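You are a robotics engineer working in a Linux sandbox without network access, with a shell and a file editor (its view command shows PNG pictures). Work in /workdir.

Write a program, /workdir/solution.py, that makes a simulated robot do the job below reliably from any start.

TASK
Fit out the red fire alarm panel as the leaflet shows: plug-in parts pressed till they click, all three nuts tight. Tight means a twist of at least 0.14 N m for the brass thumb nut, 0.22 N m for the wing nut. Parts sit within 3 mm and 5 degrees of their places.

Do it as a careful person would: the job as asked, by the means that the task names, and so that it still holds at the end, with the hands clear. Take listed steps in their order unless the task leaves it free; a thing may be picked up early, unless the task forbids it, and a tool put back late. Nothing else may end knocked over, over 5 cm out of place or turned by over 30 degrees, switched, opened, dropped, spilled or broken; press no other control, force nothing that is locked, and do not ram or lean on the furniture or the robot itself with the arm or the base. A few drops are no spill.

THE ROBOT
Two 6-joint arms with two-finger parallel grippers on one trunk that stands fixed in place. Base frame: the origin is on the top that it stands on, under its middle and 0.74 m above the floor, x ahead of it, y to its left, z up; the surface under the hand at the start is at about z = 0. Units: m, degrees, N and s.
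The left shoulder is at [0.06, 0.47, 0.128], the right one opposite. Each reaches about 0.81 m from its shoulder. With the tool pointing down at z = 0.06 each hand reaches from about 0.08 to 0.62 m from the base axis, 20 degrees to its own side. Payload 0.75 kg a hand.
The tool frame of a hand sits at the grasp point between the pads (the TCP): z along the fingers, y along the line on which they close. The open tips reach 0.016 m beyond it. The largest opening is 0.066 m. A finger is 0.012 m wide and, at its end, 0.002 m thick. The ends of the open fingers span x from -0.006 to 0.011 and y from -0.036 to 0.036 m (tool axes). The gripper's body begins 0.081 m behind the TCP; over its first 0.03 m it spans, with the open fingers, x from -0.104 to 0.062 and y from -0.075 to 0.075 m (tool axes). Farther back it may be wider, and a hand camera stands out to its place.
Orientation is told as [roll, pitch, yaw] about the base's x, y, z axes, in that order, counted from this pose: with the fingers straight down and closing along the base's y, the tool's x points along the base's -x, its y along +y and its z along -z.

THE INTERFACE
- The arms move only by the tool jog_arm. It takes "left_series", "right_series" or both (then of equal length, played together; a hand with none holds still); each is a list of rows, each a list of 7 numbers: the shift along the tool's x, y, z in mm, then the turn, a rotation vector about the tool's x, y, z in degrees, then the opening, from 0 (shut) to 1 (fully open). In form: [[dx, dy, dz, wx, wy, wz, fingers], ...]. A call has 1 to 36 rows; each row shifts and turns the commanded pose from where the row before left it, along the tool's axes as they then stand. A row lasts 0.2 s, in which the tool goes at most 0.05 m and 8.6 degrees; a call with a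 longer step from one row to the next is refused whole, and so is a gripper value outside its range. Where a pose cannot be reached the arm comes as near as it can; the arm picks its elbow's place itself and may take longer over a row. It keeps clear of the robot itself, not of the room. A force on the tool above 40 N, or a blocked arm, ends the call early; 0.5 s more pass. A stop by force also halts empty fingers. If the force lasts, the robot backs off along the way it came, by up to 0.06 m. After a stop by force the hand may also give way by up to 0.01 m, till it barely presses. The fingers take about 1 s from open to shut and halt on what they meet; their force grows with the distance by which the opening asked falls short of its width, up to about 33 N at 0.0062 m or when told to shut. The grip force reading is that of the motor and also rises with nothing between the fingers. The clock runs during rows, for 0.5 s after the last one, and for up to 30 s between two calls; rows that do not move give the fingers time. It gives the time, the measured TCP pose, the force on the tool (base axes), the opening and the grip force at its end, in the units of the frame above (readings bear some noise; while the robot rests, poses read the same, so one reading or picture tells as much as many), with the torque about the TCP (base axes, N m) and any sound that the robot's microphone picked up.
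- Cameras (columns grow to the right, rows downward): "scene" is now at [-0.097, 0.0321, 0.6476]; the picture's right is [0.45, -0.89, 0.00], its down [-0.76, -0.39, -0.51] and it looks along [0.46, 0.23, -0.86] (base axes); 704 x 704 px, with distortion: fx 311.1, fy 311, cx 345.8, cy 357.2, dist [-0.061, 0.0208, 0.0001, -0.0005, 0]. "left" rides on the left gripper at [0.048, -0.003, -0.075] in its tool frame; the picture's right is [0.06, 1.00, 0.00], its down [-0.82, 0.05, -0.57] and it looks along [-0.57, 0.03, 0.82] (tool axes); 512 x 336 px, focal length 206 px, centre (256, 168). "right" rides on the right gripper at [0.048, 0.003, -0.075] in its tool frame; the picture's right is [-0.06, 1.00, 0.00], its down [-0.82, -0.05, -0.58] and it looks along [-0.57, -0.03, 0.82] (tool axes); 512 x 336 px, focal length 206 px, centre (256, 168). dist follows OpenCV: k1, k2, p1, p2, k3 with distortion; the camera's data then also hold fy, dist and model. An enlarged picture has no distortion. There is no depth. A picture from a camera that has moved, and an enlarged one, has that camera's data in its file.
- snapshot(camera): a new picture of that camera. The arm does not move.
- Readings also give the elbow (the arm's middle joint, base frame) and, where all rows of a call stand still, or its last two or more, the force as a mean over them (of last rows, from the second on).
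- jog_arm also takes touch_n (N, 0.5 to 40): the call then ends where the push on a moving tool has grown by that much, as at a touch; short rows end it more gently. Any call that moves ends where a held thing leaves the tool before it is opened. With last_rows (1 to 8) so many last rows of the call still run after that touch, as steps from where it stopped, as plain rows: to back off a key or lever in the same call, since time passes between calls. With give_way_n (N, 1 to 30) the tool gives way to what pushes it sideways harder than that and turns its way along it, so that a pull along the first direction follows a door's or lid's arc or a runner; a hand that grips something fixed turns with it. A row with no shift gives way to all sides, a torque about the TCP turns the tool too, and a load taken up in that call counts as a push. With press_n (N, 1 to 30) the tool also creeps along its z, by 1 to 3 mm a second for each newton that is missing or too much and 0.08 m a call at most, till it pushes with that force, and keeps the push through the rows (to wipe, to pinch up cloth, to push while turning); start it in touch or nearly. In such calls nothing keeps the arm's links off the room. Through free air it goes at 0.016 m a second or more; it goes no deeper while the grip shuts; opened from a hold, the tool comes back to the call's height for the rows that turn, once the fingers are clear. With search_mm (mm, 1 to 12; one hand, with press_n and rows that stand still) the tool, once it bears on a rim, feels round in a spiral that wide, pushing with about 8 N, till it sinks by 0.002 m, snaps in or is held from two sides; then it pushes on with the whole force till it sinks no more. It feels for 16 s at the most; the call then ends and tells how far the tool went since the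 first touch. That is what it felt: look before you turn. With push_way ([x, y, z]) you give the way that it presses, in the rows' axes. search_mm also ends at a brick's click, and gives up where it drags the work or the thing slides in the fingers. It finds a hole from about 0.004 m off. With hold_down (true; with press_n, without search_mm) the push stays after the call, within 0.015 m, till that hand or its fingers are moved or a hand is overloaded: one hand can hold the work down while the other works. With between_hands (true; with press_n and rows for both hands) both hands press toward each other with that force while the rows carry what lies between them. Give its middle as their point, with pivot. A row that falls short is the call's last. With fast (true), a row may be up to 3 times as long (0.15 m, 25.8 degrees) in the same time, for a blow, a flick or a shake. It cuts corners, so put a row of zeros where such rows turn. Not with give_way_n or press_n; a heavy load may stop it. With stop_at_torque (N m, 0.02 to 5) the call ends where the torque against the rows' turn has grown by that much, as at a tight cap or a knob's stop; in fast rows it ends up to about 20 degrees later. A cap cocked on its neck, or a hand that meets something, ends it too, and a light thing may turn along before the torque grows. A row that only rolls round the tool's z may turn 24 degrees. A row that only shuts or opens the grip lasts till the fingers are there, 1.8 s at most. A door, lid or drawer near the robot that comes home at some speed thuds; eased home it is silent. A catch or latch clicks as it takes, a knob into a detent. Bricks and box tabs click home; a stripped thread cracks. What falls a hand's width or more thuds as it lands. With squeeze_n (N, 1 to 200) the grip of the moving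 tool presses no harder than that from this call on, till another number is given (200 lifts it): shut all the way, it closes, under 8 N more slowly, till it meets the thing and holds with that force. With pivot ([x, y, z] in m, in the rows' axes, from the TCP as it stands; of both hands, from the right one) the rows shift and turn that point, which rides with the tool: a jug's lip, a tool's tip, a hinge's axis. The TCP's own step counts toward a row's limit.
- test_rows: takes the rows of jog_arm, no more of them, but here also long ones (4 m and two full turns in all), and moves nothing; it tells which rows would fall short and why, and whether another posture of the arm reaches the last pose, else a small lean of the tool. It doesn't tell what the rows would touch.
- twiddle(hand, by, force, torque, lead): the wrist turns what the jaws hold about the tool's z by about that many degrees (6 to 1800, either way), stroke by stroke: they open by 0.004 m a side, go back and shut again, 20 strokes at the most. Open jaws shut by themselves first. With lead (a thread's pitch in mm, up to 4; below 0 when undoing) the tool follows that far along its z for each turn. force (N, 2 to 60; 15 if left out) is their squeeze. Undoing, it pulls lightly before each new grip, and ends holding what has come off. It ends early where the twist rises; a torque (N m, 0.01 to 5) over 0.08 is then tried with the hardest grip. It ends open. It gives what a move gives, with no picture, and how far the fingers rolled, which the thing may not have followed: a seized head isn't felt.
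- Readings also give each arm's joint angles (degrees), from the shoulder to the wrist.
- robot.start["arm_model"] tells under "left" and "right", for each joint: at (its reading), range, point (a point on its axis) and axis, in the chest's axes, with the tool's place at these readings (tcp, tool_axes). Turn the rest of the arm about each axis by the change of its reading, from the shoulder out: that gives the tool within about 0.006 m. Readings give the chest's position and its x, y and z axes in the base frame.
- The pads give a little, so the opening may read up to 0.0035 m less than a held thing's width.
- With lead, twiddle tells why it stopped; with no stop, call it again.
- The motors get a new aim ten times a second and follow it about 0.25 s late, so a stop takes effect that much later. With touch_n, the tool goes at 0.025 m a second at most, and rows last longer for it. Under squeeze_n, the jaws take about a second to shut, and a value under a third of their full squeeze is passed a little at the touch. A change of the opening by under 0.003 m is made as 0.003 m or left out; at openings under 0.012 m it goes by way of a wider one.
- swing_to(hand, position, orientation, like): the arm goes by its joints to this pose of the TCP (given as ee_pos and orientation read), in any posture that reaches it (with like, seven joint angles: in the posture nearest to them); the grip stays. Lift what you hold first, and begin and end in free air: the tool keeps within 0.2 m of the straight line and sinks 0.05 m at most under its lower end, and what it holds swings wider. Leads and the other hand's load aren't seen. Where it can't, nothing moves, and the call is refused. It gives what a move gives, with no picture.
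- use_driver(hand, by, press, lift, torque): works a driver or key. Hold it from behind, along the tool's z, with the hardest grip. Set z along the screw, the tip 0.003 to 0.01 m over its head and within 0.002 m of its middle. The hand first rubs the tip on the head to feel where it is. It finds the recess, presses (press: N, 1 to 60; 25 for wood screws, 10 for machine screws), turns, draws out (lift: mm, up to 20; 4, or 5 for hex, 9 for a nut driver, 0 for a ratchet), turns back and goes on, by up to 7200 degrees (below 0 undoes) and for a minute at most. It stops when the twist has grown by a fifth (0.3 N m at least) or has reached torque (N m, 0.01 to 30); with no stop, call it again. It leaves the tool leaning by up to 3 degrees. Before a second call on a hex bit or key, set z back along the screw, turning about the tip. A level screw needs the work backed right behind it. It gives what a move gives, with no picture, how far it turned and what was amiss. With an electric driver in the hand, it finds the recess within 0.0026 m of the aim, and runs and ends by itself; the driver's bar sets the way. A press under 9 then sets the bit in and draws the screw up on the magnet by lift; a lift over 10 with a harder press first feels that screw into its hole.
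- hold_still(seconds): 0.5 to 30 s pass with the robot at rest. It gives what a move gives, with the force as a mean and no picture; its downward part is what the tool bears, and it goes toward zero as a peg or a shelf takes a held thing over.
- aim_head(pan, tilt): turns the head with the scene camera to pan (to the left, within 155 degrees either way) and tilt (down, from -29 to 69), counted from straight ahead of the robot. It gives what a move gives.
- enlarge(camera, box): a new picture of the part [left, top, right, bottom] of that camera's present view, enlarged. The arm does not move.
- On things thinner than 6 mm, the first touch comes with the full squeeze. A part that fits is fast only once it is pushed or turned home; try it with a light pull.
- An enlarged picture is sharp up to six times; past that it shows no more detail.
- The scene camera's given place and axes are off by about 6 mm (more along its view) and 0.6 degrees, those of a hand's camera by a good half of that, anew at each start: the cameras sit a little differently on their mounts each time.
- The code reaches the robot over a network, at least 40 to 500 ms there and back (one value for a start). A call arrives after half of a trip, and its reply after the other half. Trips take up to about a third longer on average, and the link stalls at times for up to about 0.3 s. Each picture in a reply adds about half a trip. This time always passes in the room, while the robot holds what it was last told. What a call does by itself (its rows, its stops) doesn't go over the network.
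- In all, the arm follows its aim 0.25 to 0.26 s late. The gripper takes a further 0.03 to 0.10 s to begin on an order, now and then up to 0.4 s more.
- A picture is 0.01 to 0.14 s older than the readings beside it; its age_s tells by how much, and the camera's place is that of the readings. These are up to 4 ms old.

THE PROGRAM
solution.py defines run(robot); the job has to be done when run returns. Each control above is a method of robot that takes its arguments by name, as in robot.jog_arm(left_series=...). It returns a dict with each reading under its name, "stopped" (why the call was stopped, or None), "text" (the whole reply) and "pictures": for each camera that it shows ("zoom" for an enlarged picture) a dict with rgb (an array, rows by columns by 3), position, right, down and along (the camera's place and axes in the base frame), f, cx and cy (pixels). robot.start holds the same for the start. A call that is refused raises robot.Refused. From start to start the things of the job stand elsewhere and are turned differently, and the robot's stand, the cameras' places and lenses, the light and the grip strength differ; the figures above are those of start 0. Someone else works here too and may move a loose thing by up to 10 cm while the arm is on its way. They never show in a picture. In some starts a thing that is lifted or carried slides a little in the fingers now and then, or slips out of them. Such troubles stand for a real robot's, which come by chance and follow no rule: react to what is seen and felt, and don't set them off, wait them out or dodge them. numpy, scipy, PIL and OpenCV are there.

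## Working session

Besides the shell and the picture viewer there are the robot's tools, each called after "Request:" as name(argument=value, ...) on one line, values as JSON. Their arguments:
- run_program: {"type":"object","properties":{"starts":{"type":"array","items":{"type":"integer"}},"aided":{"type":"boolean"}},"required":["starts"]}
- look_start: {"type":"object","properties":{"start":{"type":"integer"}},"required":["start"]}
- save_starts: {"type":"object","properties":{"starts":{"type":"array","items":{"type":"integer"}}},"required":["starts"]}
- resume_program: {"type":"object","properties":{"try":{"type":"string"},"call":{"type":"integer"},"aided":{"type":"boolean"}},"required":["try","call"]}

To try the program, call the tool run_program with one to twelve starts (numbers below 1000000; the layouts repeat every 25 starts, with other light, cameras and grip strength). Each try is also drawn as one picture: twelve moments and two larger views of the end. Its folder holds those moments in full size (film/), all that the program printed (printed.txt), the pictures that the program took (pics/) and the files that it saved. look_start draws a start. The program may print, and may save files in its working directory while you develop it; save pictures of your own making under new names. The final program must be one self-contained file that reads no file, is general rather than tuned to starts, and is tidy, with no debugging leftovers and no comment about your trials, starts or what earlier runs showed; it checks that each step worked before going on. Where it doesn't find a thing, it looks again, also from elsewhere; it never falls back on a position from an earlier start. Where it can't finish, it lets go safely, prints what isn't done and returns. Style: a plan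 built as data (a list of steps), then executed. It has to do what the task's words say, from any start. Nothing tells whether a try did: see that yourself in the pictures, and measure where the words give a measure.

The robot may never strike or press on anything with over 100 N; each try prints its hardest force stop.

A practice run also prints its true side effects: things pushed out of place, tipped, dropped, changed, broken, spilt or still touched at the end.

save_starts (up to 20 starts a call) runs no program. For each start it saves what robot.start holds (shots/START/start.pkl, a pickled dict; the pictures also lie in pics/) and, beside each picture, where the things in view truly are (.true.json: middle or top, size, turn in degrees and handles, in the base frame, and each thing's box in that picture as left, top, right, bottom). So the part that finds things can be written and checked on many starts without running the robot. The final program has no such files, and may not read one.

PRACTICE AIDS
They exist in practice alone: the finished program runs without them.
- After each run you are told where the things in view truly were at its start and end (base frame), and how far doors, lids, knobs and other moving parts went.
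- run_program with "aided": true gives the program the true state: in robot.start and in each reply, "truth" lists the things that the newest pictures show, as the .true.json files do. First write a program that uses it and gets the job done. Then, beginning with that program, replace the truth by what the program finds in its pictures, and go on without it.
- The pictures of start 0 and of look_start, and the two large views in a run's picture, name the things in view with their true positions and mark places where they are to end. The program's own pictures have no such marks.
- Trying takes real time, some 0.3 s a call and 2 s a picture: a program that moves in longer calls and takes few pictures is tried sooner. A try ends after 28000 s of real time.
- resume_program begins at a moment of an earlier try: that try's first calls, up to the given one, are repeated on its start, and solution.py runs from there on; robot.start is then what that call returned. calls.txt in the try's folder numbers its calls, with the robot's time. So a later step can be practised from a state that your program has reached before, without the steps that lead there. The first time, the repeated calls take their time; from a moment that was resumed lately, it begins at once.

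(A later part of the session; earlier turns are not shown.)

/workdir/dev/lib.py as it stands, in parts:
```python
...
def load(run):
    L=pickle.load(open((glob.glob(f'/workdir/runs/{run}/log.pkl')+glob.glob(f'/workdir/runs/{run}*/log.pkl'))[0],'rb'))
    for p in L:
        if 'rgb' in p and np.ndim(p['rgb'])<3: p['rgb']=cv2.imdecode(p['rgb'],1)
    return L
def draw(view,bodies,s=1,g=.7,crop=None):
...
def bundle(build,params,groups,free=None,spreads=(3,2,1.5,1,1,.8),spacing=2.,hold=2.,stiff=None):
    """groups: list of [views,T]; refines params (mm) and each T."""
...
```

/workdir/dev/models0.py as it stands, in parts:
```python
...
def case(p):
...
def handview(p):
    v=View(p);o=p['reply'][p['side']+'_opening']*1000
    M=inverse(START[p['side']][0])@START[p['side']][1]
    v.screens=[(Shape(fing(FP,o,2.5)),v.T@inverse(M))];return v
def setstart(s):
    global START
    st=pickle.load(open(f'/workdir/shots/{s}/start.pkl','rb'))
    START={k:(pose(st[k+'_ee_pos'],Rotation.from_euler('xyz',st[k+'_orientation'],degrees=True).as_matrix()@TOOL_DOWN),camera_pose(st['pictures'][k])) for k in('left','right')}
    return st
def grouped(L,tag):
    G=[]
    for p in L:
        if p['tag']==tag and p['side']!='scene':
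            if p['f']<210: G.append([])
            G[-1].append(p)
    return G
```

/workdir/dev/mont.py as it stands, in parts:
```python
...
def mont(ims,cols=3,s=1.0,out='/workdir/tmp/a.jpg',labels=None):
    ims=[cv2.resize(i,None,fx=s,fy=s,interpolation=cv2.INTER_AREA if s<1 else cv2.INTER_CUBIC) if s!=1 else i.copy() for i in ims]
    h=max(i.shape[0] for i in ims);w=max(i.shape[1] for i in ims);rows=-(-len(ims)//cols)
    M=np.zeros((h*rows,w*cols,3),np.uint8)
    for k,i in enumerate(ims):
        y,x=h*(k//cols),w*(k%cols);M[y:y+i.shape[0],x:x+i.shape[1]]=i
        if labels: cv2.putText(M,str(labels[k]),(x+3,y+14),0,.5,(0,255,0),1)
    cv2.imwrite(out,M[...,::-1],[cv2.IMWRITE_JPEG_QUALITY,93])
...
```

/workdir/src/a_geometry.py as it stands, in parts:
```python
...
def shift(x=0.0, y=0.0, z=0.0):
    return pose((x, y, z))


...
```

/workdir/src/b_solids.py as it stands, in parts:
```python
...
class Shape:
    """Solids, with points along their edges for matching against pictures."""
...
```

```bash
cd /workdir; cat src/d_vision.py; cat dev/lib.py
```

```text
# ---------------------------------------------------------------------------
# Vision: shapes are matched to the edges of pictures.
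# ---------------------------------------------------------------------------

def tone(rgb):
    """Colours on a scale where equal ratios look about equally far apart."""
    return np.log(np.asarray(rgb, np.float32) + np.float32(22))


def camera_pose(picture):
    axes = np.stack([picture["right"], picture["down"], picture["along"]], 1)
    return pose(picture["position"], Rotation.from_matrix(axes).as_matrix())


class View:
    """A picture without distortion, its camera's pose, and (shape, pose) pairs that may hide things in it."""

    def __init__(self, picture, T=None, screens=()):
        self.rgb = np.asarray(picture["rgb"])
        self.height, self.width = self.rgb.shape[:2]
        self.f = picture["f"]
        self.centre = np.array([picture["cx"], picture["cy"]]) - 0.5
        self.T = camera_pose(picture) if T is None else T
        self.screens = list(screens)
        self.tones = cv2.GaussianBlur(tone(self.rgb), (0, 0), 0.8)
        self.slopes = {}
        steps = np.linalg.norm(self.tones[::4, 2::4] - self.tones[::4, :-2:4], axis=2) / 2
        self.grain = max(float(np.median(steps)), 0.003)

    def pixels(self, points):
        q = (np.asarray(points) - self.T[:3, 3]) @ self.T[:3, :3]
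        return self.centre + self.f * q[..., :2] / np.maximum(q[..., 2:], 1e-3)

    def depth(self, points):
        return (np.asarray(points) - self.T[:3, 3]) @ self.T[:3, 2]

    def rays(self, pixels):
        flat = (np.asarray(pixels) - self.centre) / self.f
        return np.concatenate([flat, np.ones_like(flat[..., :1])], -1) @ self.T[:3, :3].T

    def on_level(self, pixels, z):
        rays = self.rays(pixels)
        return self.T[:3, 3] + rays * ((z - self.T[2, 3]) / rays[..., 2:])

    def inside(self, pixels, margin=3):
        return ((pixels > margin) & (pixels < np.array([self.width, self.height]) - 1 - margin)).all(-1)

    def sample(self, image, pixels):
        grid = np.asarray(pixels, np.float32)
        grid = grid if grid.ndim == 3 else grid[:, None]
        values = cv2.remap(image, grid[..., 0], grid[..., 1], cv2.INTER_LINEAR, borderMode=cv2.BORDER_REPLICATE)
        return values if np.ndim(pixels) == 3 else values[:, 0]

    def cast(self, pixels, bodies):
        """What each pixel would show: depth, number of the body and of its solid, colour and face normal."""
        count = len(pixels)
        depth, which, part = np.full(count, 9.0), np.full(count, -1), np.full(count, -1)
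        colour, normal = np.zeros((count, 3)), np.zeros((count, 3))
        rays = self.rays(pixels)
        for number, (shape, T) in enumerate(bodies):
            corners = apply(T, shape.boxes)
            spots = self.pixels(corners)
            low, high = spots.min(1), spots.max(1)
            ray, solid = np.nonzero((pixels[:, :1] > low[:, 0]) & (pixels[:, :1] < high[:, 0])
                                    & (pixels[:, 1:] > low[:, 1]) & (pixels[:, 1:] < high[:, 1]))
            if not len(ray):
                continue
            eye = apply(inverse(T), self.T[:3, 3])
            outside = (shape.planes[..., :3] @ eye + shape.planes[..., 3])[solid]
            rate = np.einsum("ijk,ik->ij", shape.planes[solid, :, :3], rays[ray] @ T[:3, :3])
            reach = -outside / np.where(np.abs(rate) < 1e-9, 1e-9, rate)
            entering = np.where(rate <= -1e-9, reach, -9.0)
            face, near = entering.argmax(1), entering.max(1)
            hit = (near < np.where(rate > -1e-9, reach, 9.0).min(1)) & (near > 0) & (near < depth[ray])
            order = np.flatnonzero(hit)[np.argsort(-near[hit])]
            ray, solid = ray[order], solid[order]
            depth[ray], which[ray], part[ray] = near[order], number, solid
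            colour[ray] = shape.colours[solid]
            normal[ray] = shape.planes[solid, face[order], :3] @ T[:3, :3].T
        return depth, which, part, colour, normal

    def slope(self, scale):
        """How much edge there is in each of eight directions, at a reduced size."""
        if scale not in self.slopes:
            small = cv2.resize(self.tones, None, fx=1 / scale, fy=1 / scale, interpolation=cv2.INTER_AREA)
            gx, gy = cv2.Scharr(small, -1, 1, 0) / 32, cv2.Scharr(small, -1, 0, 1) / 32
            xx, xy, yy = (gx * gx).sum(2), (gx * gy).sum(2), (gy * gy).sum(2)
            strength = np.sqrt(np.hypot(xx - yy, 2 * xy))
            strength = strength ** 2 / (strength ** 2 + np.float32(0.012 + 2.5 * self.grain / scale) ** 2)
            angle = np.arctan2(2 * xy, xx - yy)
            maps = [strength * np.maximum(np.cos(angle - np.float32(k * math.pi / 4)), 0) ** 2 for k in range(8)]
            self.slopes[scale] = [cv2.GaussianBlur(m, (0, 0), 0.7) for m in maps]
        return self.slopes[scale]


class Outline:
    """The edge points of a shape that a view should show, with the change of colour across each."""

    def __init__(self, view, shape, T, others=(), most=700):
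        R = T[:3, :3]
        eye = apply(inverse(T), view.T[:3, 3])
        sight = unit(eye - shape.points)
        front_a, front_b = (sight * shape.face_a).sum(1) > 0, (sight * shape.face_b).sum(1) > 0
        bend = (shape.face_a * shape.face_b).sum(1)
        points = apply(T, shape.points)
        pixels = view.pixels(points)
        wanted = (front_a ^ front_b) | (front_a & front_b & (bend < 0.9))
        wanted &= view.inside(pixels) & (view.depth(points) > 0.02) & (np.abs((sight * shape.along).sum(1)) < 0.97)
        index = np.flatnonzero(wanted)
        if len(index) > 2 * most:
            index = index[np.linspace(0, len(index) - 1, 2 * most).astype(int)]
        points, pixels = points[index], pixels[index]
        along = unit(view.pixels(points + shape.along[index] @ R.T * 1e-4) - pixels)
        across = np.c_[-along[:, 1], along[:, 0]]
        bodies = [(shape, T), *others, *view.screens]
        probes = np.vstack([pixels - 1.3 * across, pixels + 1.3 * across, pixels])
        depth, which, _, colour, normal = (a.reshape(3, len(index), *a.shape[1:]) for a in view.cast(probes, bodies))
        own = view.depth(points)
        shown = (depth[2] > own - 0.4 * MM) & (depth[:2] > own * (1 - 8 / view.f) - MM).all(0)
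        shown &= (which <= len(others)).all(0)
        shades = tone(colour * (0.62 + 0.38 * np.clip(normal[..., 2:], -0.5, 1)))
        change = shades[1] - shades[0]
        bare = (which[:2] < 0).any(0)
        hue = shades - shades.mean(2, keepdims=True)
        change[bare] = (hue[1] - hue[0])[bare]
        shown &= bare | (np.abs(change).max(1) > 0.01) | ((normal[0] * normal[1]).sum(1) < 0.9)
        shown &= (which[:2] >= 0).any(0)
        index = index[shown]
        outward = unit(shape.face_a[index] + shape.face_b[index])
        limb = unit(np.cross(sight[index], shape.along[index]))
        limb *= np.sign((limb * outward).sum(1))[:, None]
        bulge = np.where((front_a ^ front_b)[index, None], limb, outward)
        inward = (shape.face_a[index] + shape.face_b[index]) / np.maximum(1 + bend[index, None], 0.5)
        self.index = index
        self.points = apply(T, shape.points[index] + shape.bevel[index, None] * (bulge - inward))
        self.pixels, self.across, self.change = view.pixels(self.points), across[shown], change[shown]
        self.weight = np.where(bare | (np.abs(change).max(1) > 0.2), 1.0, 0.6)[shown]
        self.view = view

    def measure(self, reach):
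        """Finds the picture's edges across each point, up to so many pixels away."""
        view = self.view
        steps = np.arange(-reach - 2, reach + 3.0)
        line = self.pixels[:, None] + steps[:, None] * self.across[:, None]
        side = 1.5 * self.across[:, None, ::-1] * (1, -1)
        profile = sum(view.sample(view.tones, line + k * side) for k in (-1, 0, 1)) / 3
        slope = (profile[:, 2:] - profile[:, :-2]) / 2
        size = np.linalg.norm(slope, axis=2)
        before, here, after = size[:, :-2], size[:, 1:-1], size[:, 2:]
        peak = (here > before) & (here >= after)
        self.offsets = steps[2:-2] + np.clip(0.5 * (after - before) / np.maximum(2 * here - before - after, 1e-6), -1, 1)
        agree = (slope[:, 1:-1] * unit(self.change)[:, None]).sum(2) / (here + 1e-6)
        trust = 0.95 * np.minimum(np.linalg.norm(self.change, axis=1) / 0.7, 1)[:, None]
        clear = here ** 2 / (here ** 2 + (0.006 + 2 * view.grain) ** 2) * (0.6 + 0.4 * here / (here + 0.1))
        self.votes = peak * clear * (1 - trust * np.clip(0.6 - agree, 0, 1))

    def rates(self, about):
        """Pixels across the edge for each of the six parts of a step of the shape."""
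        view = self.view
        flat = (self.pixels - view.centre) / view.f
        push = np.c_[self.across, -(flat * self.across).sum(1)] @ view.T[:3, :3].T
        push *= (view.f / view.depth(self.points))[:, None]
        return np.c_[push, np.cross(self.points - about, push)]

    def match(self, moved, spread):
        """The likeliest edge offset for each point, and the faith in it."""
        odds = self.votes * np.exp(-0.5 * ((self.offsets - moved[:, None]) / spread) ** 2)
        total = odds.sum(1)
        return (odds * self.offsets).sum(1) / (total + 1e-9), self.weight * total / (total + 0.25)

    def agreement(self, moved, spread=1.0):
        return (self.votes * np.exp(-0.5 * ((self.offsets - moved[:, None]) / spread) ** 2)).max(1)


def doubt(position, angle, axes=None):
    """The stiffness that holds a fit to its guess, from the likely errors along and about each axis."""
    stiffness = np.diag(1 / np.r_[np.broadcast_to(position, 3), np.broadcast_to(angle, 3)] ** 2)
    frame = np.kron(np.eye(2), np.eye(3) if axes is None else axes[:3, :3])
    return frame @ stiffness @ frame.T


class Fit:
    """A pose found in pictures: score is the share of the expected edges that are there."""

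    def __init__(self, T, score=0.0, count=0, stiffness=None):
        self.T, self.score, self.count, self.stiffness = T, score, count, stiffness


def refine(views, shape, T, stiffness, others=(), spreads=(3.0, 1.5, 0.9), guess=None):
    """Moves a shape (or one shape for each view) till its edges lie on those of the views."""
    guess = T if guess is None else guess
    shapes = shape if isinstance(shape, list) else [shape] * len(views)
    fit = Fit(T)
    for spread in spreads:
        outlines = [o for o in (Outline(v, s, T, others) for v, s in zip(views, shapes)) if len(o.points)]
        if sum(len(o.points) for o in outlines) < 8:
            return Fit(T)
        for outline in outlines:
            outline.measure(int(2.5 * spread + 2))
        rates = [o.rates(T[:3, 3]) for o in outlines]
        step, away = np.zeros(6), difference(T, guess)
        for _ in range(5):
            seen, pull = np.zeros((6, 6)), -stiffness @ away
            for outline, J in zip(outlines, rates):
                offset, faith = outline.match(J @ step, spread)
                faith = faith / (0.5 + spread) ** 2
                seen, pull = seen + (J.T * faith) @ J, pull + J.T @ (faith * offset)
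            step = np.linalg.solve(seen + stiffness, pull)
        T = nudged(T, step)
        weights = np.concatenate([o.weight for o in outlines])
        agree = np.concatenate([o.agreement(J @ step) for o, J in zip(outlines, rates)])
        fit = Fit(T, float(agree @ weights / weights.sum()), len(weights), seen)
    return fit


def search(view, shape, poses, reach, others=(), grain=0.7 * MM, keep=3, level=True):
    """Slides each pose over the view by up to reach; gives the best few as (score, pose)."""
    found = []
    for T in poses:
        middle = apply(T, shape.middle)
        size = view.f / max(float(view.depth(middle)), 0.02)
        scale = int(np.clip(round(grain * size), 1, 6))
        outline = Outline(view, shape, T, others, most=160)
        if len(outline.points) < 8:
            continue
        maps = view.slope(scale)
        span = max(1, int(reach * size / scale))
        spots = np.rint((outline.pixels + 0.5) / scale - 0.5).astype(int)
        ways = np.rint(np.arctan2(outline.across[:, 1], outline.across[:, 0]) * 8 / math.pi).astype(int) % 8
        total = np.zeros((2 * span + 1, 2 * span + 1), np.float32)
        height, width = maps[0].shape
        for (u, v), way, weight in zip(spots, ways, outline.weight):
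            left, top = max(u - span, 0), max(v - span, 0)
            patch = maps[way][top:min(v + span + 1, height), left:min(u + span + 1, width)]
            top, left = top - v + span, left - u + span
            total[top:top + patch.shape[0], left:left + patch.shape[1]] += np.float32(weight) * patch
        total /= outline.weight.sum()
        for _ in range(min(keep, 2)):
            v, u = np.unravel_index(total.argmax(), total.shape)
            pixel = view.pixels(middle) + scale * np.array([u - span, v - span])
            there = view.on_level(pixel, middle[2]) if level else view.T[:3, 3] + view.rays(pixel) * view.depth(middle)
            found.append((float(total[v, u]), pose(there - middle) @ T))
            total[max(v - 3, 0):v + 4, max(u - 3, 0):u + 4] = 0
    return sorted(found, key=lambda f: -f[0])[:keep]


import sys,glob,pickle,time,os
os.environ.setdefault('OMP_NUM_THREADS','1')
for _f in sorted(glob.glob('/workdir/src/*.py')): exec(compile(open(_f).read(),_f,'exec'))
sys.path.insert(0,'/workdir/dev')
from mont import mont
np.set_printoptions(precision=3,suppress=True,linewidth=200)
def load(run):
    L=pickle.load(open((glob.glob(f'/workdir/runs/{run}/log.pkl')+glob.glob(f'/workdir/runs/{run}*/log.pkl'))[0],'rb'))
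    for p in L:
        if 'rgb' in p and np.ndim(p['rgb'])<3: p['rgb']=cv2.imdecode(p['rgb'],1)
    return L
def draw(view,bodies,s=1,g=.7,crop=None):
    im=(255*(view.rgb/255.)**g).astype('u1');im=cv2.resize(im,None,fx=s,fy=s,interpolation=cv2.INTER_CUBIC);allp=[]
    for i,(shape,T) in enumerate(bodies):
        o=Outline(view,shape,T,[b for j,b in enumerate(bodies) if j!=i],most=3000)
        if not len(o.points): continue
        o.measure(3);a=o.agreement(np.zeros(len(o.points)));allp.append(o.pixels)
        for p,k in zip((o.pixels+.5)*s-.5,a): cv2.circle(im,(int(round(p[0]*16)),int(round(p[1]*16))),12,(0,255,0) if k>.35 else (255,0,255),-1,cv2.LINE_AA,4)
    if crop and allp:
        c=(allp[0].min(0)+allp[0].max(0))/2*s;im=cv2.getRectSubPix(im,(crop,crop) if np.isscalar(crop) else crop,(float(round(c[0]))+.5,float(round(c[1]))+.5))
    return im
def bundle(build,params,groups,free=None,spreads=(3,2,1.5,1,1,.8),spacing=2.,hold=2.,stiff=None):
    """groups: list of [views,T]; refines params (mm) and each T."""
    free=list(free or params);p0=dict(params)
    for spread in spreads:
        cache={}
        def get(key):
            if key not in cache:
                bd=(lambda p:build(p,key)) if key is not None else build
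                shape=Shape(bd(params),spacing);D=[]
                for k in free:
                    for e in (1e-4,-1e-4):
                        s2=Shape(bd({**params,k:params[k]+e}),spacing)
                        if len(s2.points)==len(shape.points): D.append((s2.points-shape.points)/e);break
                    else: D.append(0*shape.points)
                cache[key]=shape,np.stack(D,-1)
            return cache[key]
        data=[]
        for g in groups:
            d=[]
            for v in g[0]:
                shape,D=get(getattr(v,'key',None));o=Outline(v,shape,g[1],getattr(v,'others',()),most=1500)
                if len(o.points)<6: continue
                o.measure(int(2.5*spread+2));J=o.rates(g[1][:3,3])
                d.append((o,np.c_[J,np.einsum('ni,nik->nk',J[:,:3]@g[1][:3,:3],D[o.index])]))
            data.append(d)
        n=len(free);dp=np.zeros(n);steps=np.zeros((len(groups),6));K=doubt(.02,.1) if stiff is None else stiff
        for it in range(5):
            H=np.eye(n)/hold**2;b=-np.array([params[k]-p0[k] for k in free])/hold**2;keep=[]
            for d,st in zip(data,steps):
                A=np.zeros((6+n,6+n));c=np.zeros(6+n);A[:6,:6]=K
                for o,J in d:
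                    off,w=o.match(J@np.r_[st,dp],spread);w=w/(.5+spread)**2;A+=(J.T*w)@J;c+=J.T@(w*off)
                Ai=np.linalg.inv(A[:6,:6]);H+=A[6:,6:]-A[6:,:6]@Ai@A[:6,6:];b+=c[6:]-A[6:,:6]@Ai@c[:6];keep.append((Ai,A[:6,6:],c[:6]))
            dp=np.linalg.solve(H,b);steps=np.array([Ai@(c-B@dp) for Ai,B,c in keep])
        for k,d in zip(free,dp): params[k]+=d
        for g,st in zip(groups,steps): g[1]=nudged(g[1],st)
    sd=np.sqrt(np.diag(np.linalg.inv(H)))
    print(' '.join(f'{k}={params[k]:.2f}'+(f'({s:.2f})' if s>.08 else '') for k,s in zip(free,sd)))
    return params
```

```bash
cd /workdir; cat dev/models0.py dev/base.py dev/mont.py dev/e4.py
```

```text
RED=(160,45,45);BLACK=(30,30,34);WHITE=(225,225,225);STEEL=(170,170,175);BRASS=(150,115,30);GREEN=(45,115,65)
FP=dict(tf=9.1,tb=-1.,tz=16.0,tt=1.7,slope=9.5,kx=19.,ko=18.85,bx=-25.6,y0=0.1)
def fing(p,o,grow=0):
    out=[]
    for s in(-1,1):
        y=lambda z,e=0:s*(o/2+p['y0']+(p['tz']-z)*p['slope']/100+e)
        sec=lambda z,b,f,t:[(b-grow,y(z,-grow),z),(f+grow,y(z,-grow),z),(f+grow,y(z,t+grow),z),(b-grow,y(z,t+grow),z)]
        bx=p['tb']+(p['bx']-p['tb'])*50/71
        out.append(Solid(sec(p['tz']+grow,p['tb'],p['tf'],p['tt']),sec(-34,bx,p['kx'],p['ko']),(35,35,35),rims=(True,False),sides=(0,2)))
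        if grow:
            out.append(Solid(sec(-34,bx,p['kx'],p['ko']),sec(-48,-22,31,22),(35,35,35)))
            out.append(Solid(sec(-48,-22,31,22),sec(-62,-24,31,22),(35,35,35)))
    return out
CP=dict(L=300,W=220,H=30,wall=3,floor=3,wx0=-55,wx1=15,wy0=14,wy1=74,wd=8,ph=13,hd=11,s1x=-114,s1y=80,s2x=74,s2y=8,p1x=-114,p1y=2,p2x=74,p2y=72,sh=25,sd=5,pd=4.5,pph=22,
 tx=-32,ty=-62,th=84,td=6,b1x=-86.5,b2x=23.5,by=-62,bl=103.6,bw=32.6,bh=14,bwall=3,blead=2,bdrop=2,ux=118,uy=54,ul=45.6,uw=87.6,uh=11,uwall=3,ulead=2,udrop=2,
 dx=113.5,dy=-60,dl=28,dw=39,dh=32,fl=28,fw=39,fh=39,fwall=2.5,flead=1,fdrop=1)
def sock(x,y,l,w,lo,hi,wall,lead,drop,c): return socket(x,y,l-2*wall,w-2*wall,lo,hi,wall,lead,drop,c)
def case(p):
    g=type('o',(),p);f=g.floor
    S=walls(lambda i,z:oblong(0,0,g.L-2*i,g.W-2*i,z),[(0,0),(0,g.H),(g.wall,g.H),(g.wall,0)],RED,1.2,sides=(0,1,2))+box(0,0,g.L-4,g.W-4,0,f,RED,rims=(False,False),sides=False)
    for x in(g.wx0,g.wx1):
        for y in(g.wy0,g.wy1): S+=rod(x,y,g.wd,f,g.ph,WHITE,corners=16)
    for x,y,d,h in((g.s1x,g.s1y,g.sd,g.sh),(g.s2x,g.s2y,g.sd,g.sh),(g.p1x,g.p1y,g.pd,g.pph),(g.p2x,g.p2y,g.pd,g.pph)):
        S+=rod(x,y,g.hd,f,g.ph,BRASS,corners=6,start=np.pi/6)+rod(x,y,d,g.ph,h-1,STEEL,corners=16,rims=(False,False))+rod(x,y,d-2,h-1,h,STEEL,corners=16,rims=(False,False),sides=False)
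    S+=rod(g.tx,g.ty,g.td,f,g.th,STEEL,corners=16,bevel=1)
    for x in(g.b1x,g.b2x): S+=sock(x,g.by,g.bl,g.bw,f,g.bh,g.bwall,g.blead,g.bdrop,BLACK)
    S+=sock(g.ux,g.uy,g.ul,g.uw,f,g.uh,g.uwall,g.ulead,g.udrop,(160,130,130))
    S+=box(g.dx,g.dy,g.dl,g.dw,f,g.dh,BLACK)+sock(g.dx,g.dy,g.fl,g.fw,g.dh,g.fh,g.fwall,g.flead,g.fdrop,BLACK)
    return S
def handview(p):
    v=View(p);o=p['reply'][p['side']+'_opening']*1000
    M=inverse(START[p['side']][0])@START[p['side']][1]
    v.screens=[(Shape(fing(FP,o,2.5)),v.T@inverse(M))];return v
def setstart(s):
    global START
    st=pickle.load(open(f'/workdir/shots/{s}/start.pkl','rb'))
    START={k:(pose(st[k+'_ee_pos'],Rotation.from_euler('xyz',st[k+'_orientation'],degrees=True).as_matrix()@TOOL_DOWN),camera_pose(st['pictures'][k])) for k in('left','right')}
    return st
def grouped(L,tag):
    G=[]
    for p in L:
        if p['tag']==tag and p['side']!='scene':
            if p['f']<210: G.append([])
            G[-1].append(p)
    return G
import time, pickle, math
import numpy as np, cv2
from scipy.spatial.transform import Rotation as Rot
np.set_printoptions(precision=4, suppress=True, linewidth=200)
R0=np.diag([-1.,1,-1])
def pose(R=None,p=(0,0,0)):
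    T=np.eye(4)
    if R is not None: T[:3,:3]=R
    T[:3,3]=p
    return T
def rpy(o): return Rot.from_euler('xyz',o,degrees=True).as_matrix()@R0
def inv(T): return pose(T[:3,:3].T,-T[:3,:3].T@T[:3,3])
def rv(R): return Rot.from_matrix(R).as_rotvec()
def rm(v): return Rot.from_rotvec(v).as_matrix()
def tool(p,yaw=0,tilt=0,roll=0):
    return pose(rm([0,0,np.radians(yaw)])@rm([0,np.radians(tilt),0])@rm([np.radians(roll),0,0])@R0,p)
LOG=[]
class Arm:
    def __init__(s,robot,side):
        s.robot=robot;s.side=side;s.take(robot.start);s.cmd=s.read.copy();s.grip=1.0
    def take(s,r):
        s.r=r
        s.read=pose(rpy(r[s.side+'_orientation']),r[s.side+'_ee_pos']);s.q=np.array(r[s.side+'_joint angles'])
    def rows(s,T,step=.04,turn=8):
        d=T[:3,3]-s.cmd[:3,3];w=rv(s.cmd[:3,:3].T@T[:3,:3])
        n=max(1,int(np.ceil(max(np.linalg.norm(d)/step,np.degrees(np.linalg.norm(w))/turn))))
        out=[];R=s.cmd[:3,:3]
        for i in range(n):
            out.append([*map(float,R.T@d/n*1000),*map(float,np.degrees(w/n)),s.grip]);R=R@rm(w/n)
        s.cmd=T.copy()
        return out
    def play(s,rows,**k):
        for i in range(0,len(rows),36):
            r=s.robot.jog_arm(**{s.side+'_series':rows[i:i+36]},**k);s.take(r)
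            if r['stopped']: print('STOP',r['stopped']);break
        return r
    def go(s,*Ts,step=.04,turn=8,still=0,**k):
        rows=sum((s.rows(T,step,turn) for T in Ts),[])+[[0]*6+[s.grip]]*still
        return s.play(rows,**k)
    def fingers(s,w,**k):
        s.grip=w;return s.play([[0]*6+[w]],**k)
    def shot(s,tag='',box=None):
        r=s.robot.snapshot(camera=s.side) if box is None else s.robot.enlarge(camera=s.side,box=box)
        p=dict(r['pictures'][s.side if box is None else 'zoom']);p.update(tag=tag,side=s.side,read=s.read,q=s.q,cmd=s.cmd.copy(),reply={k:v for k,v in s.r.items() if k not in('pictures','text','arm_model')})
        LOG.append(p);return p
    def zoom(s,tag,P,k):
        c=LOG[-1] if LOG and LOG[-1].get('side')==s.side and LOG[-1]['f']<210 else s.shot(tag)
        d=np.array(P)-c['position'];u=c['cx']+c['f']*(d@c['right'])/(d@c['along']);v=c['cy']+c['f']*(d@c['down'])/(d@c['along'])
        w,h=256/k,168/k;u=np.clip(u,w,512-w);v=np.clip(v,h,336-h)
        return s.shot(tag,[float(u-w),float(v-h),float(u+w),float(v+h)])
def scene(robot,tag='',box=None):
    r=robot.snapshot(camera='scene') if box is None else robot.enlarge(camera='scene',box=[float(b) for b in box])
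    p=dict(r['pictures']['scene' if box is None else 'zoom']);p.update(tag=tag,side='scene');LOG.append(p);return p
def proj(c,P):
    d=np.array(P)-c['position'];x=(d@c['right'])/(d@c['along']);y=(d@c['down'])/(d@c['along'])
    if 'dist' in c:
        r2=x*x+y*y;k=1+c['dist'][0]*r2+c['dist'][1]*r2*r2;x=x*k;y=y*k
    return np.stack([c['cx']+c['f']*x,c['cy']+c['f']*y],-1)
def save(name='log.pkl'): pickle.dump(LOG,open(name,'wb'))
#!/usr/bin/env python3
"""mont.py RUN idx... [-c cols] [-s scale]  -> tmp/a.png from log.pkl"""
import sys,glob,pickle,cv2,numpy as np
def mont(ims,cols=3,s=1.0,out='/workdir/tmp/a.jpg',labels=None):
    ims=[cv2.resize(i,None,fx=s,fy=s,interpolation=cv2.INTER_AREA if s<1 else cv2.INTER_CUBIC) if s!=1 else i.copy() for i in ims]
    h=max(i.shape[0] for i in ims);w=max(i.shape[1] for i in ims);rows=-(-len(ims)//cols)
    M=np.zeros((h*rows,w*cols,3),np.uint8)
    for k,i in enumerate(ims):
        y,x=h*(k//cols),w*(k%cols);M[y:y+i.shape[0],x:x+i.shape[1]]=i
        if labels: cv2.putText(M,str(labels[k]),(x+3,y+14),0,.5,(0,255,0),1)
    cv2.imwrite(out,M[...,::-1],[cv2.IMWRITE_JPEG_QUALITY,93])
def load(run): return pickle.load(open(glob.glob(f'/workdir/runs/{run}*/log.pkl')[0],'rb'))
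if __name__=='__main__':
    a=sys.argv[1:];cols=3;s=1.;g=1.
    if '-c' in a: i=a.index('-c');cols=int(a[i+1]);del a[i:i+2]
    if '-s' in a: i=a.index('-s');s=float(a[i+1]);del a[i:i+2]
    if '-g' in a: i=a.index('-g');g=float(a[i+1]);del a[i:i+2]
    L=load(a[0]);idx=[int(x) for x in a[1:]]
    if not idx: print([(i,p['tag'],round(p['f'])) for i,p in enumerate(L)])
    else: mont([(255*(L[i]['rgb']/255.)**g).astype(np.uint8) for i in idx],cols,s,labels=[f"{i} {L[i]['tag']}" for i in idx])
def run(robot):
    L=Arm(robot,'left');R=Arm(robot,'right')
    tr={t['name']:t for t in robot.start['truth']}
    for A,s in ((L,1),(R,-1)): A.go(pose(A.cmd[:3,:3],[*A.cmd[:2,3],max(.25,A.cmd[2,3])]),tool([.24,.5*s,.30]))
    def look(A,tag,P,yaw,tilt,d,boxes=([171,70,341,182],)):
        T=tool([0,0,0],yaw,tilt);ray=np.array([-.048,0,.075+.035]);ray/=np.linalg.norm(ray)
        T[:3,3]=np.array(P)-T[:3,:3]@(np.array([.048,0,-.075])+ray*d)+[0,0,.006]
        A.go(pose(A.cmd[:3,:3],[*A.cmd[:2,3],max(.13,A.cmd[2,3])]),pose(T[:3,:3],[*T[:2,3],max(.13,T[2,3])]),T,still=4);A.shot(tag)
        for b in boxes: A.shot(tag,b)
    mid=([171,70,341,182],)
    B=np.array(tr['main circuit board']['centre']);by=tr['main circuit board']['yaw']
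    ex=np.array([np.cos(np.radians(by)),np.sin(np.radians(by)),0])
    for k,yaw in ((-.06,-20),(.06,-20),(0,-120),(-.05,-160),(.05,-110),(0,60)):
        look(L,'board',B+k*ex+[0,0,.0],yaw,0,.175,([130,0,300,112],[212,0,382,112],[171,80,341,192]))
    for n,yaws in (('power supply',(-90,-10)),('standby battery',(-90,-10)),('yellow battery strap',(-10,-70))):
        P=np.array(tr[n]['centre']);P[2]*=2
        for yaw in yaws: look(L,n,P,yaw,0,.19,([128,20,384,188],))
    look(L,'frames',[.29,.04,.02],-60,0,.21,([128,20,384,188],))
    L.go(pose(L.cmd[:3,:3],[*L.cmd[:2,3],.25]),tool([.24,.5,.30]))
    for n,P,d in (('display',[.612,-.29,.02],.17),('wing',[.305,-.42,.01],.145),('buzzer',[.29,-.24,.014],.145),('nut',[.13,-.103,.006],.145),('yellow',[.136,-.312,.007],.145),('fuse',[.175,-.098,.005],.145),('relay',[.467,-.473,.008],.145),('card',[.42,-.237,.03],.16),('tower',[.29,-.133,.035],.17)):
        for yaw in ((20,100,-60) if n!='display' else (20,-60,-120)): look(R,n,P,yaw,-8,d,mid if n not in('display',) else ([150,50,362,189],))
    save()
```

View /workdir/start0/pics/000_scene.png

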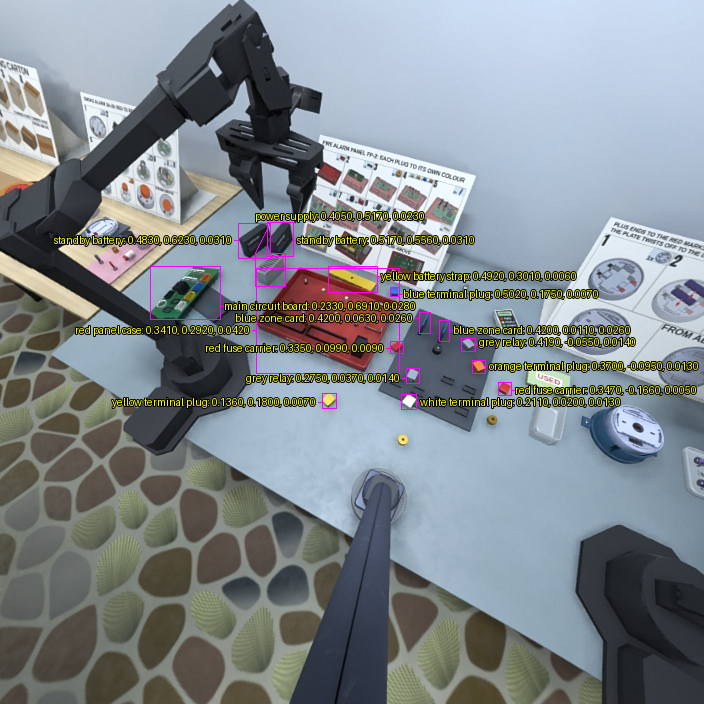

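```bash
cd /workdir; ls shots/0 shots/0/* | head -20; python3 -c "
import pickle,json,glob
for f in glob.glob('shots/0/**/*.true.json',recursive=True)+glob.glob('shots/0/*.true.json'):
    print(f); print(open(f).read()[:1500])
    break
st=pickle.load(open('shots/0/start.pkl','rb'))
print(st.keys()); print(st['arm_model'])
"; ls runs/007_start0 runs/007_start0/*/ | head -40
```

```text
shots/0/start.pkl

shots/0:
pics
start.pkl

shots/0/pics:
000_left.json
000_left.png
000_left.true.json
000_right.json
000_right.png
000_right.true.json
000_scene.json
000_scene.png
000_scene.true.json
shots/0/pics/000_scene.true.json
{"time_s": 0.0, "things": [{"name": "red panel case", "centre": [0.341, 0.292, 0.042], "size": [0.3, 0.22, 0.084], "yaw": -89.0, "tilt": 0, "foot_top_z": [0.0, 0.084], "box": [256, 268, 399, 373]}, {"name": "main circuit board", "centre": [0.233, 0.691, 0.028], "size": [0.21, 0.1, 0.028], "yaw": -173.0, "tilt": 10, "foot_top_z": [0.0, 0.055], "box": [150, 266, 220, 319]}, {"name": "standby battery", "centre": [0.483, 0.623, 0.031], "size": [0.096, 0.025, 0.062], "yaw": -10.0, "tilt": 0, "foot_top_z": [0.0, 0.062], "box": [238, 223, 270, 258]}, {"name": "standby battery", "centre": [0.517, 0.556, 0.031], "size": [0.096, 0.025, 0.062], "yaw": -175.0, "tilt": 0, "foot_top_z": [0.0, 0.062], "box": [267, 222, 293, 256]}, {"name": "power supply", "centre": [0.405, 0.517, 0.023], "size": [0.038, 0.08, 0.046], "yaw": 86.0, "tilt": 0, "foot_top_z": [0.0, 0.046], "box": [255, 253, 285, 286]}, {"name": "yellow battery strap", "centre": [0.492, 0.301, 0.006], "size": [0.14, 0.033, 0.012], "yaw": -94.0, "tilt": 0, "foot_top_z": [0.0, 0.012], "box": [328, 266, 377, 292]}, {"name": "orange terminal plug", "centre": [0.37, -0.095, 0.013], "size": [0.024, 0.013, 0.021], "yaw":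 48.0, "tilt": 90, "foot_top_z": [0.006, 0.019], "box": [472, 360, 485, 373]}, {"name": "blue terminal plug", "centre": [0.502, 0.175, 0.007], "size": [0.024, 0.013, 0.021], "yaw": 25.0, "tilt": 90, "foot_top_z": [0.0, 0.013], "box": [390, 287, 399, 296]}, {"name": "yellow terminal plug", "centre": [0.136, 0.18, 0.007], 
dict_keys(['stopped', 'text', 'clock', 'left_ee_pos', 'left_orientation', 'left_force', 'left_ft_torque', 'left_opening', 'left_gripper_force', 'left_joint angles', 'left_elbow', 'right_ee_pos', 'right_orientation', 'right_force', 'right_ft_torque', 'right_opening', 'right_gripper_force', 'right_joint angles', 'right_elbow', 'chest position', 'chest axes', 'head pan, tilt', 'pictures', 'arm_model'])
{'left': {'at': [35.4, -15.15, 0.0, 80.94, -0.02, 114.69, 35.29], 'range': [[-175.0, 175.0], [-104.0, 70.0], [0.0, 0.0], [2.0, 178.0], [-175.0, 175.0], [-105.0, 126.0], [-175.0, 175.0]], 'point': [[0.06, 0.47, -0.048], [0.06, 0.47, 0.0], [0.06, 0.47, 0.0], [0.043, 0.4821, 0.3052], [0.1916, 0.3764, 0.3872], [0.266, 0.3236, 0.4282], [0.2653, 0.3241, 0.3235]], 'axis': [[0.0, 0.0, -1.0], [0.5793, 0.8151, 0.0], [0.0, 0.0, 0.0], [0.5793, 0.8151, 0.0], [-0.7434, 0.5284, -0.4101], [0.5793, 0.8151, 0.0003], [0.0067, -0.0051, 1.0]], 'slides': [False, False, False, False, False, False, False], 'tcp': [0.2647, 0.3246, 0.2285], 'tool_axes': [[-1.0, 0.0011, 0.0059], [0.0011, 1.0, 0.0051], [-0.0059, 0.0051, -1.0]]}, 'right': {'at': [0.04, -3.91, 0.0, 99.07, 0.03, 85.45, 0.08], 'range': [[-175.0, 175.0], [-104.0, 70.0], [0.0, 0.0], [2.0, 178.0], [-175.0, 175.0], [-105.0, 126.0], [-175.0, 175.0]], 'point': [[0.06, -0.47, -0.048], [0.06, -0.47, 0.0], [0.06, -0.47, 0.0], [0.0989, -0.47, 0.3034], [0.2981, -0.4698, 0.2854], [0.3977, -0.4697, 0.2764], [0.3966, -0.4697, 0.1717]], 'axis':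 [[0.0, 0.0, 1.0], [-0.0008, 1.0, 0.0], [0.0, 0.0, 0.0], [-0.0008, 1.0, 0.0], [0.996, 0.0008, -0.0899], [-0.0007, 1.0, 0.0005], [-0.0106, 0.0005, -0.9999]], 'slides': [False, False, False, False, False, False, False], 'tcp': [0.3957, -0.4696, 0.0767], 'tool_axes': [[-1.0, 0.0014, 0.0098], [0.0014, 1.0, 0.0005], [-0.0098, 0.0005, -1.0]]}}
runs/007_start0:
calls.txt
film
film.png
log.pkl
pics
printed.txt
solution.py

runs/007_start0/film/:
00_0s.png
01_6s.png
02_7s.png
03_7s.png
04_12s.png
05_17s.png
06_24s.png
07_24s.png
08_29s.png
09_29s.png
10_30s.png
11_31s.png

runs/007_start0/pics/:
000_left.json
000_left.png
000_right.json
000_right.png
000_scene.json
000_scene.png
005_scene.json
005_scene.png
006_zoom.json
006_zoom.png
007_zoom.json
007_zoom.png
008_zoom.json
008_zoom.png
009_zoom.json
009_zoom.png
```

```bash
cd /workdir; cat tmp/t.py | head -40; python3 - <<'E'
import pickle
CP,D=pickle.load(open('tmp/case.pkl','rb'))
print({k:round(v,2) for k,v in CP.items()}); print(len(D), type(D[0]), len(D[0]), D[0][1][0].keys() if isinstance(D[0][1],list) else D[0][1].keys())
E
cat dev/e2.py; python3 dev/mont.py 006_start5 | cut -c1-1500
```

```text
exec(open('/workdir/dev/lib.py').read())
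L=load('007_start10');p=[p for p in L if p['tag']=='main circuit board'][0];v=View(p)
T=pose((.275,.333,.015))@turn(z=-92*DEG)
ims=[]
for z in (.002,.010):
    X,Y=np.meshgrid(np.arange(-120,120,.25),np.arange(65,-65,-.25))
    im=v.sample(v.rgb,v.pixels(apply(T,np.stack([X/1000,Y/1000,0*X+z],-1))));im=(255*(im/255)**.7).astype('u1')
    ims.append(im)
mont(ims,1)
{'L': 300, 'W': np.float64(219.05), 'H': np.float64(21.47), 'wall': np.float64(0.63), 'floor': np.float64(-0.67), 'wx0': np.float64(-55.45), 'wx1': np.float64(15.17), 'wy0': np.float64(13.38), 'wy1': np.float64(73.8), 'wd': np.float64(8.11), 'ph': np.float64(8.59), 'hd': np.float64(11.33), 's1x': np.float64(-115.07), 's1y': np.float64(80.02), 's2x': np.float64(74.71), 's2y': np.float64(7.36), 'p1x': np.float64(-114.96), 'p1y': np.float64(3.3), 'p2x': np.float64(74.72), 'p2y': np.float64(71.82), 'sh': np.float64(25.0), 'sd': np.float64(3.93), 'pd': np.float64(2.09), 'pph': np.float64(22.0), 'tx': np.float64(-32.28), 'ty': np.float64(-62.13), 'th': np.float64(78.47), 'td': np.float64(5.52), 'b1x': np.float64(-87.94), 'b2x': np.float64(23.19), 'by': np.float64(-62.32), 'bl': np.float64(103.77), 'bw': np.float64(32.06), 'bh': np.float64(9.92), 'bwall': np.float64(2.74), 'blead': np.float64(2.0), 'bdrop': np.float64(0.96), 'ux': np.float64(120.09), 'uy': np.float64(53.68), 'ul': np.float64(44.68), 'uw': np.float64(87.15), 'uh': np.float64(8.97), 'uwall': np.float64(-0.0), 'ulead': np.float64(2.0), 'udrop': np.float64(0.04), 'dx': np.float64(113.54), 'dy': np.float64(-60.39), 'dl': np.float64(26.81), 'dw': np.float64(39.84), 'dh': np.float64(28.63), 'fl': np.float64(24.5), 'fw': np.float64(36.16), 'fh': np.float64(34.68), 'fwall': np.float64(0.01), 'flead': np.float64(1.0), 'fdrop': np.float64(0.0)}
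104 <class 'list'> 4 dict_keys(['position', 'right', 'down', 'along', 'f', 'cx', 'cy', 'age_s', 'tag', 'side', 'read', 'q', 'cmd', 'reply'])
def run(robot):
    L=Arm(robot,'left');R=Arm(robot,'right')
    rng=np.random.default_rng(1)
    tr={t['name']:t for t in robot.start['truth']}
    C=np.array(tr['red panel case']['centre']);B=np.array(tr['main circuit board']['centre'])
    home={'left':tool([.3,.45,.25]),'right':tool([.3,-.45,.25])}
    for A in (L,R): A.go(home[A.side])
    c=scene(robot,'s')
    for P,h in ((C,85),(C+[.04,.07,0],50),(C+[.04,-.07,0],50),(C+[-.04,.07,0],50),(C+[-.04,-.07,0],50)):
        u,v=proj(c,P);scene(robot,'case',[u-h,v-h,u+h,v+h])
    def view(A,P,yaw,tilt,d,roll=0):
        T=tool([0,0,0],yaw,tilt,roll)
        ray=np.array([-.25,0,.97])
        T[:3,3]=P-T[:3,:3]@(np.array([.048,0,-.075])+ray*d)
        return T
    def ok(A,T):
        sh=np.array([.06,.47 if A.side=='left' else -.47,.128]);w=T[:3,3]-.2*T[:3,2]
        return .2<np.linalg.norm(w-sh)<.585 and T[2,3]>.115 and T[0,3]<.46
    for A,sg in ((L,1),(R,-1)):
        n=0
        while n<26:
            T=view(A,C+[rng.uniform(-.05,.05),rng.uniform(-.08,.08),-.03],-sg*50+rng.uniform(-110,110),rng.uniform(-15,25),rng.uniform(.2,.33),rng.uniform(-25,25))
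            if not ok(A,T): continue
            n+=1
            A.go(T,still=3);A.shot('case')
            if n%2==0:
                A.shot('case',[0,0,256,168]);A.shot('case',[256,0,512,168])
            else: A.shot('case',[128,0,384,168])
        A.go(home[A.side])
    n=0
    while n<10:
        T=view(L,B+[rng.uniform(-.05,.05),rng.uniform(-.02,.02),0],-80+rng.uniform(-130,130),rng.uniform(-10,20),rng.uniform(.17,.22),rng.uniform(-15,15))
        if not ok(L,T): continue
        n+=1
        L.go(T,still=3);L.shot('board');L.shot('board',[40,0,276,155]);L.shot('board',[236,0,472,155])
    L.go(tool([.3,.25,.2],0))
    for w in (1,.8,.6,.45,.3,.15,0):
        L.fingers(w);L.go(still=2);L.shot('fingers');L.shot('fingers',[171,90,341,202])
    save()
[(0, 's', 309), (1, 'case', 1266), (2, 'case', 2165), (3, 'case', 2161), (4, 'case', 2161), (5, 'case', 2157), (6, 'case', 206), (7, 'case', 411), (8, 'case', 206), (9, 'case', 411), (10, 'case', 411), (11, 'case', 206), (12, 'case', 411), (13, 'case', 206), (14, 'case', 411), (15, 'case', 411), (16, 'case', 206), (17, 'case', 411), (18, 'case', 206), (19, 'case', 411), (20, 'case', 411), (21, 'case', 206), (22, 'case', 411), (23, 'case', 206), (24, 'case', 411), (25, 'case', 411), (26, 'case', 206), (27, 'case', 411), (28, 'case', 206), (29, 'case', 411), (30, 'case', 411), (31, 'case', 206), (32, 'case', 411), (33, 'case', 206), (34, 'case', 411), (35, 'case', 411), (36, 'case', 206), (37, 'case', 411), (38, 'case', 206), (39, 'case', 411), (40, 'case', 411), (41, 'case', 206), (42, 'case', 411), (43, 'case', 206), (44, 'case', 411), (45, 'case', 411), (46, 'case', 206), (47, 'case', 411), (48, 'case', 206), (49, 'case', 411), (50, 'case', 411), (51, 'case', 206), (52, 'case', 411), (53, 'case', 206), (54, 'case', 411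), (55, 'case', 411), (56, 'case', 206), (57, 'case', 411), (58, 'case', 206), (59, 'case', 411), (60, 'case', 411), (61, 'case', 206), (62, 'case', 411), (63, 'case', 206), (64, 'case', 411), (65, 'case', 411), (66, 'case', 206), (67, 'case', 411), (68, 'case', 206), (69, 'case', 411), (70, 'case', 411), (71, 'case', 206), (72, 'case', 411), (73, 'case', 206), (74, 'case', 411), (75, 'case', 411), (76, 'case', 206), (77, 'case', 411), (78, 'case', 206), (79, '
```

```bash
cd /workdir; python3 dev/mont.py 006_start5 9 10 12 14 15 17 -c 3 -s 1.2 -g 0.7
```

```text
(no output)
```

View /workdir/tmp/a.jpg

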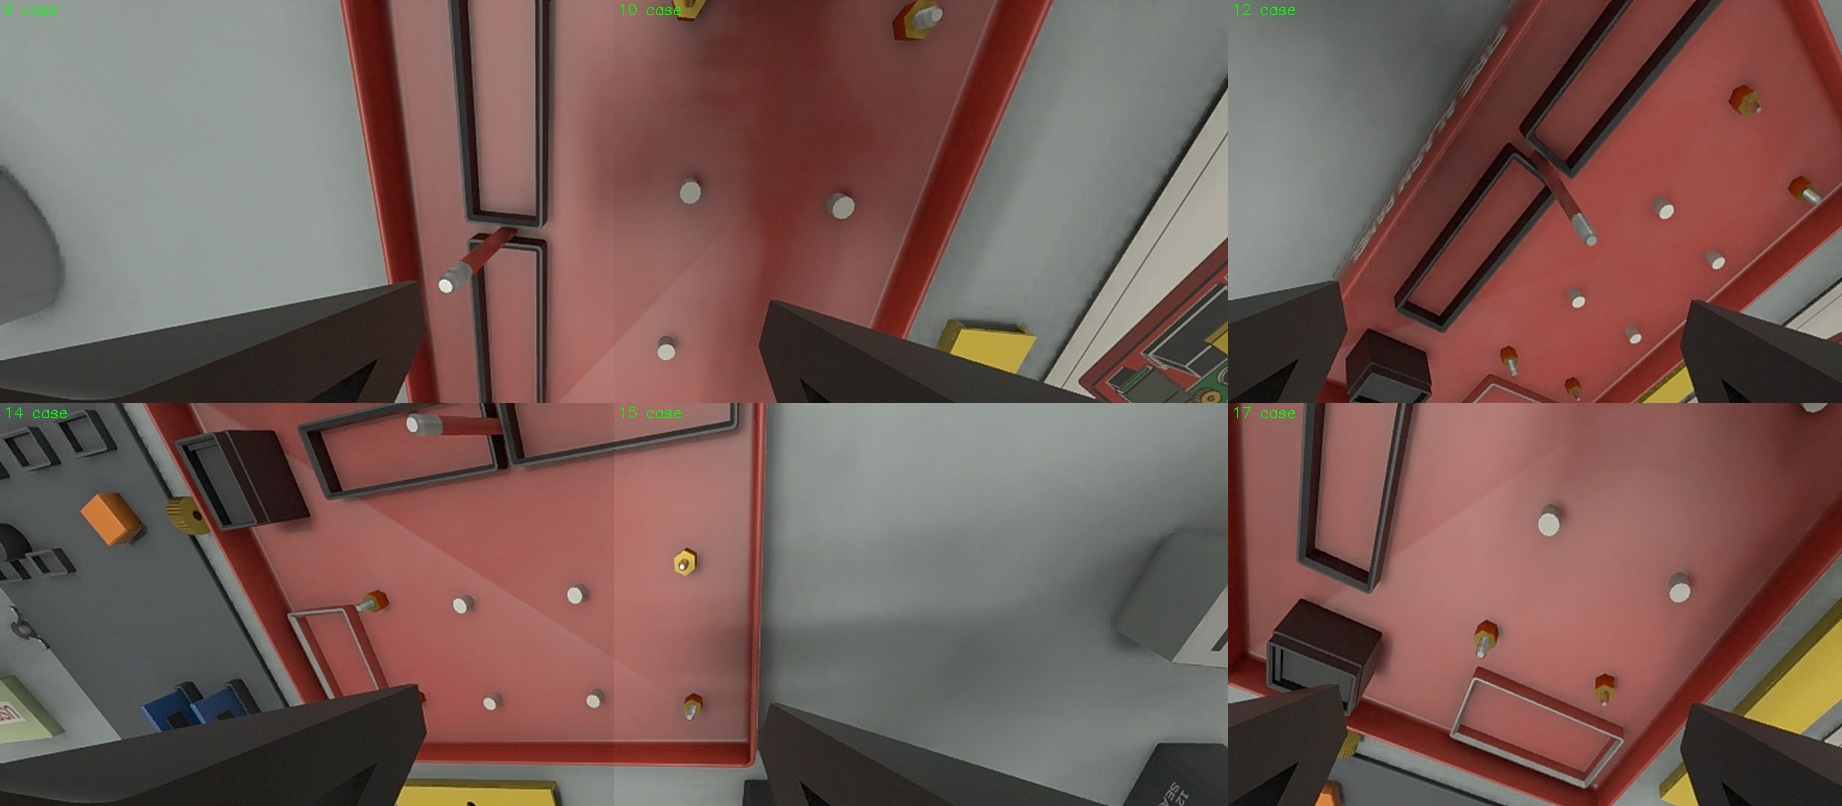

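```bash
cd /workdir; cat > tmp/t.py <<'E'
exec(open('/workdir/dev/lib.py').read());exec(open('/workdir/dev/models0.py').read())
CP0,D=pickle.load(open('tmp/case.pkl','rb'))
groups=[];meta=[]
k=0
for s in (5,6):
    setstart(s);L=load(f'006_start{s}')
    for G in grouped(L,'case'):
        T,ms,st,T0=D[k];k+=1
        assert st==s and np.allclose(ms[0]['q'],G[0]['q'])
        groups.append([[handview(p) for p in G],T@shift(z=-.0055)]);meta.append((s,G[0]))
P=dict(CP);P.update(H=27,wall=4,floor=5,ph=14,s1x=-114,s1y=80,s2x=74,s2y=8,p1x=-114,p1y=3,p2x=74,p2y=72,sh=30,pph=26,sd=4,pd=4,bl=103,bw=32,bh=15,b1x=-87,b2x=23,ux=119,uy=54,ul=45,uw=87,uh=14,dx=113,dy=-60,dl=27,dw=39.5,dh=34,fl=26,fw=38,fh=40,bwall=3,blead=1.5,bdrop=1.5,ulead=1.5,udrop=1.5)
fixed='wx0 wx1 wy0 wy1 th floor wall uwall fwall blead bdrop ulead udrop flead fdrop sh pph sd pd bwall'.split()
t=time.time()
bundle(case,P,groups,[k for k in P if k not in fixed],spreads=(2.5,1.5,1,.8),spacing=3.,hold=1.)
print(time.time()-t)
pickle.dump((P,[(g[1],m[0],{k:v for k,v in m[1].items() if k!='rgb'}) for g,m in zip(groups,meta)]),open('tmp/case2.pkl','wb'))
sh=Shape(case(P),2.)
mont([draw(groups[i][0][j],[(sh,groups[i][1])],1.8) for i,j in ((3,1),(4,1),(2,1),(60,1))],2)
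E
python3 tmp/t.py
```

```text
L=301.36(0.09) W=220.35 H=28.24 wd=8.06 ph=13.65 hd=11.39 s1x=-114.64 s1y=80.02 s2x=74.81 s2y=7.77 p1x=-114.56 p1y=3.53 p2x=74.72 p2y=71.86 tx=-31.59 ty=-61.37 td=5.20 b1x=-87.25 b2x=23.50 by=-61.90 bl=103.74 bw=32.50 bh=15.37 ux=120.21 uy=54.30 ul=47.01 uw=89.94 uh=11.32 dx=114.29 dy=-59.60 dl=28.27 dw=39.66 dh=34.48 fl=26.52 fw=39.21 fh=39.71
25.45473861694336
```

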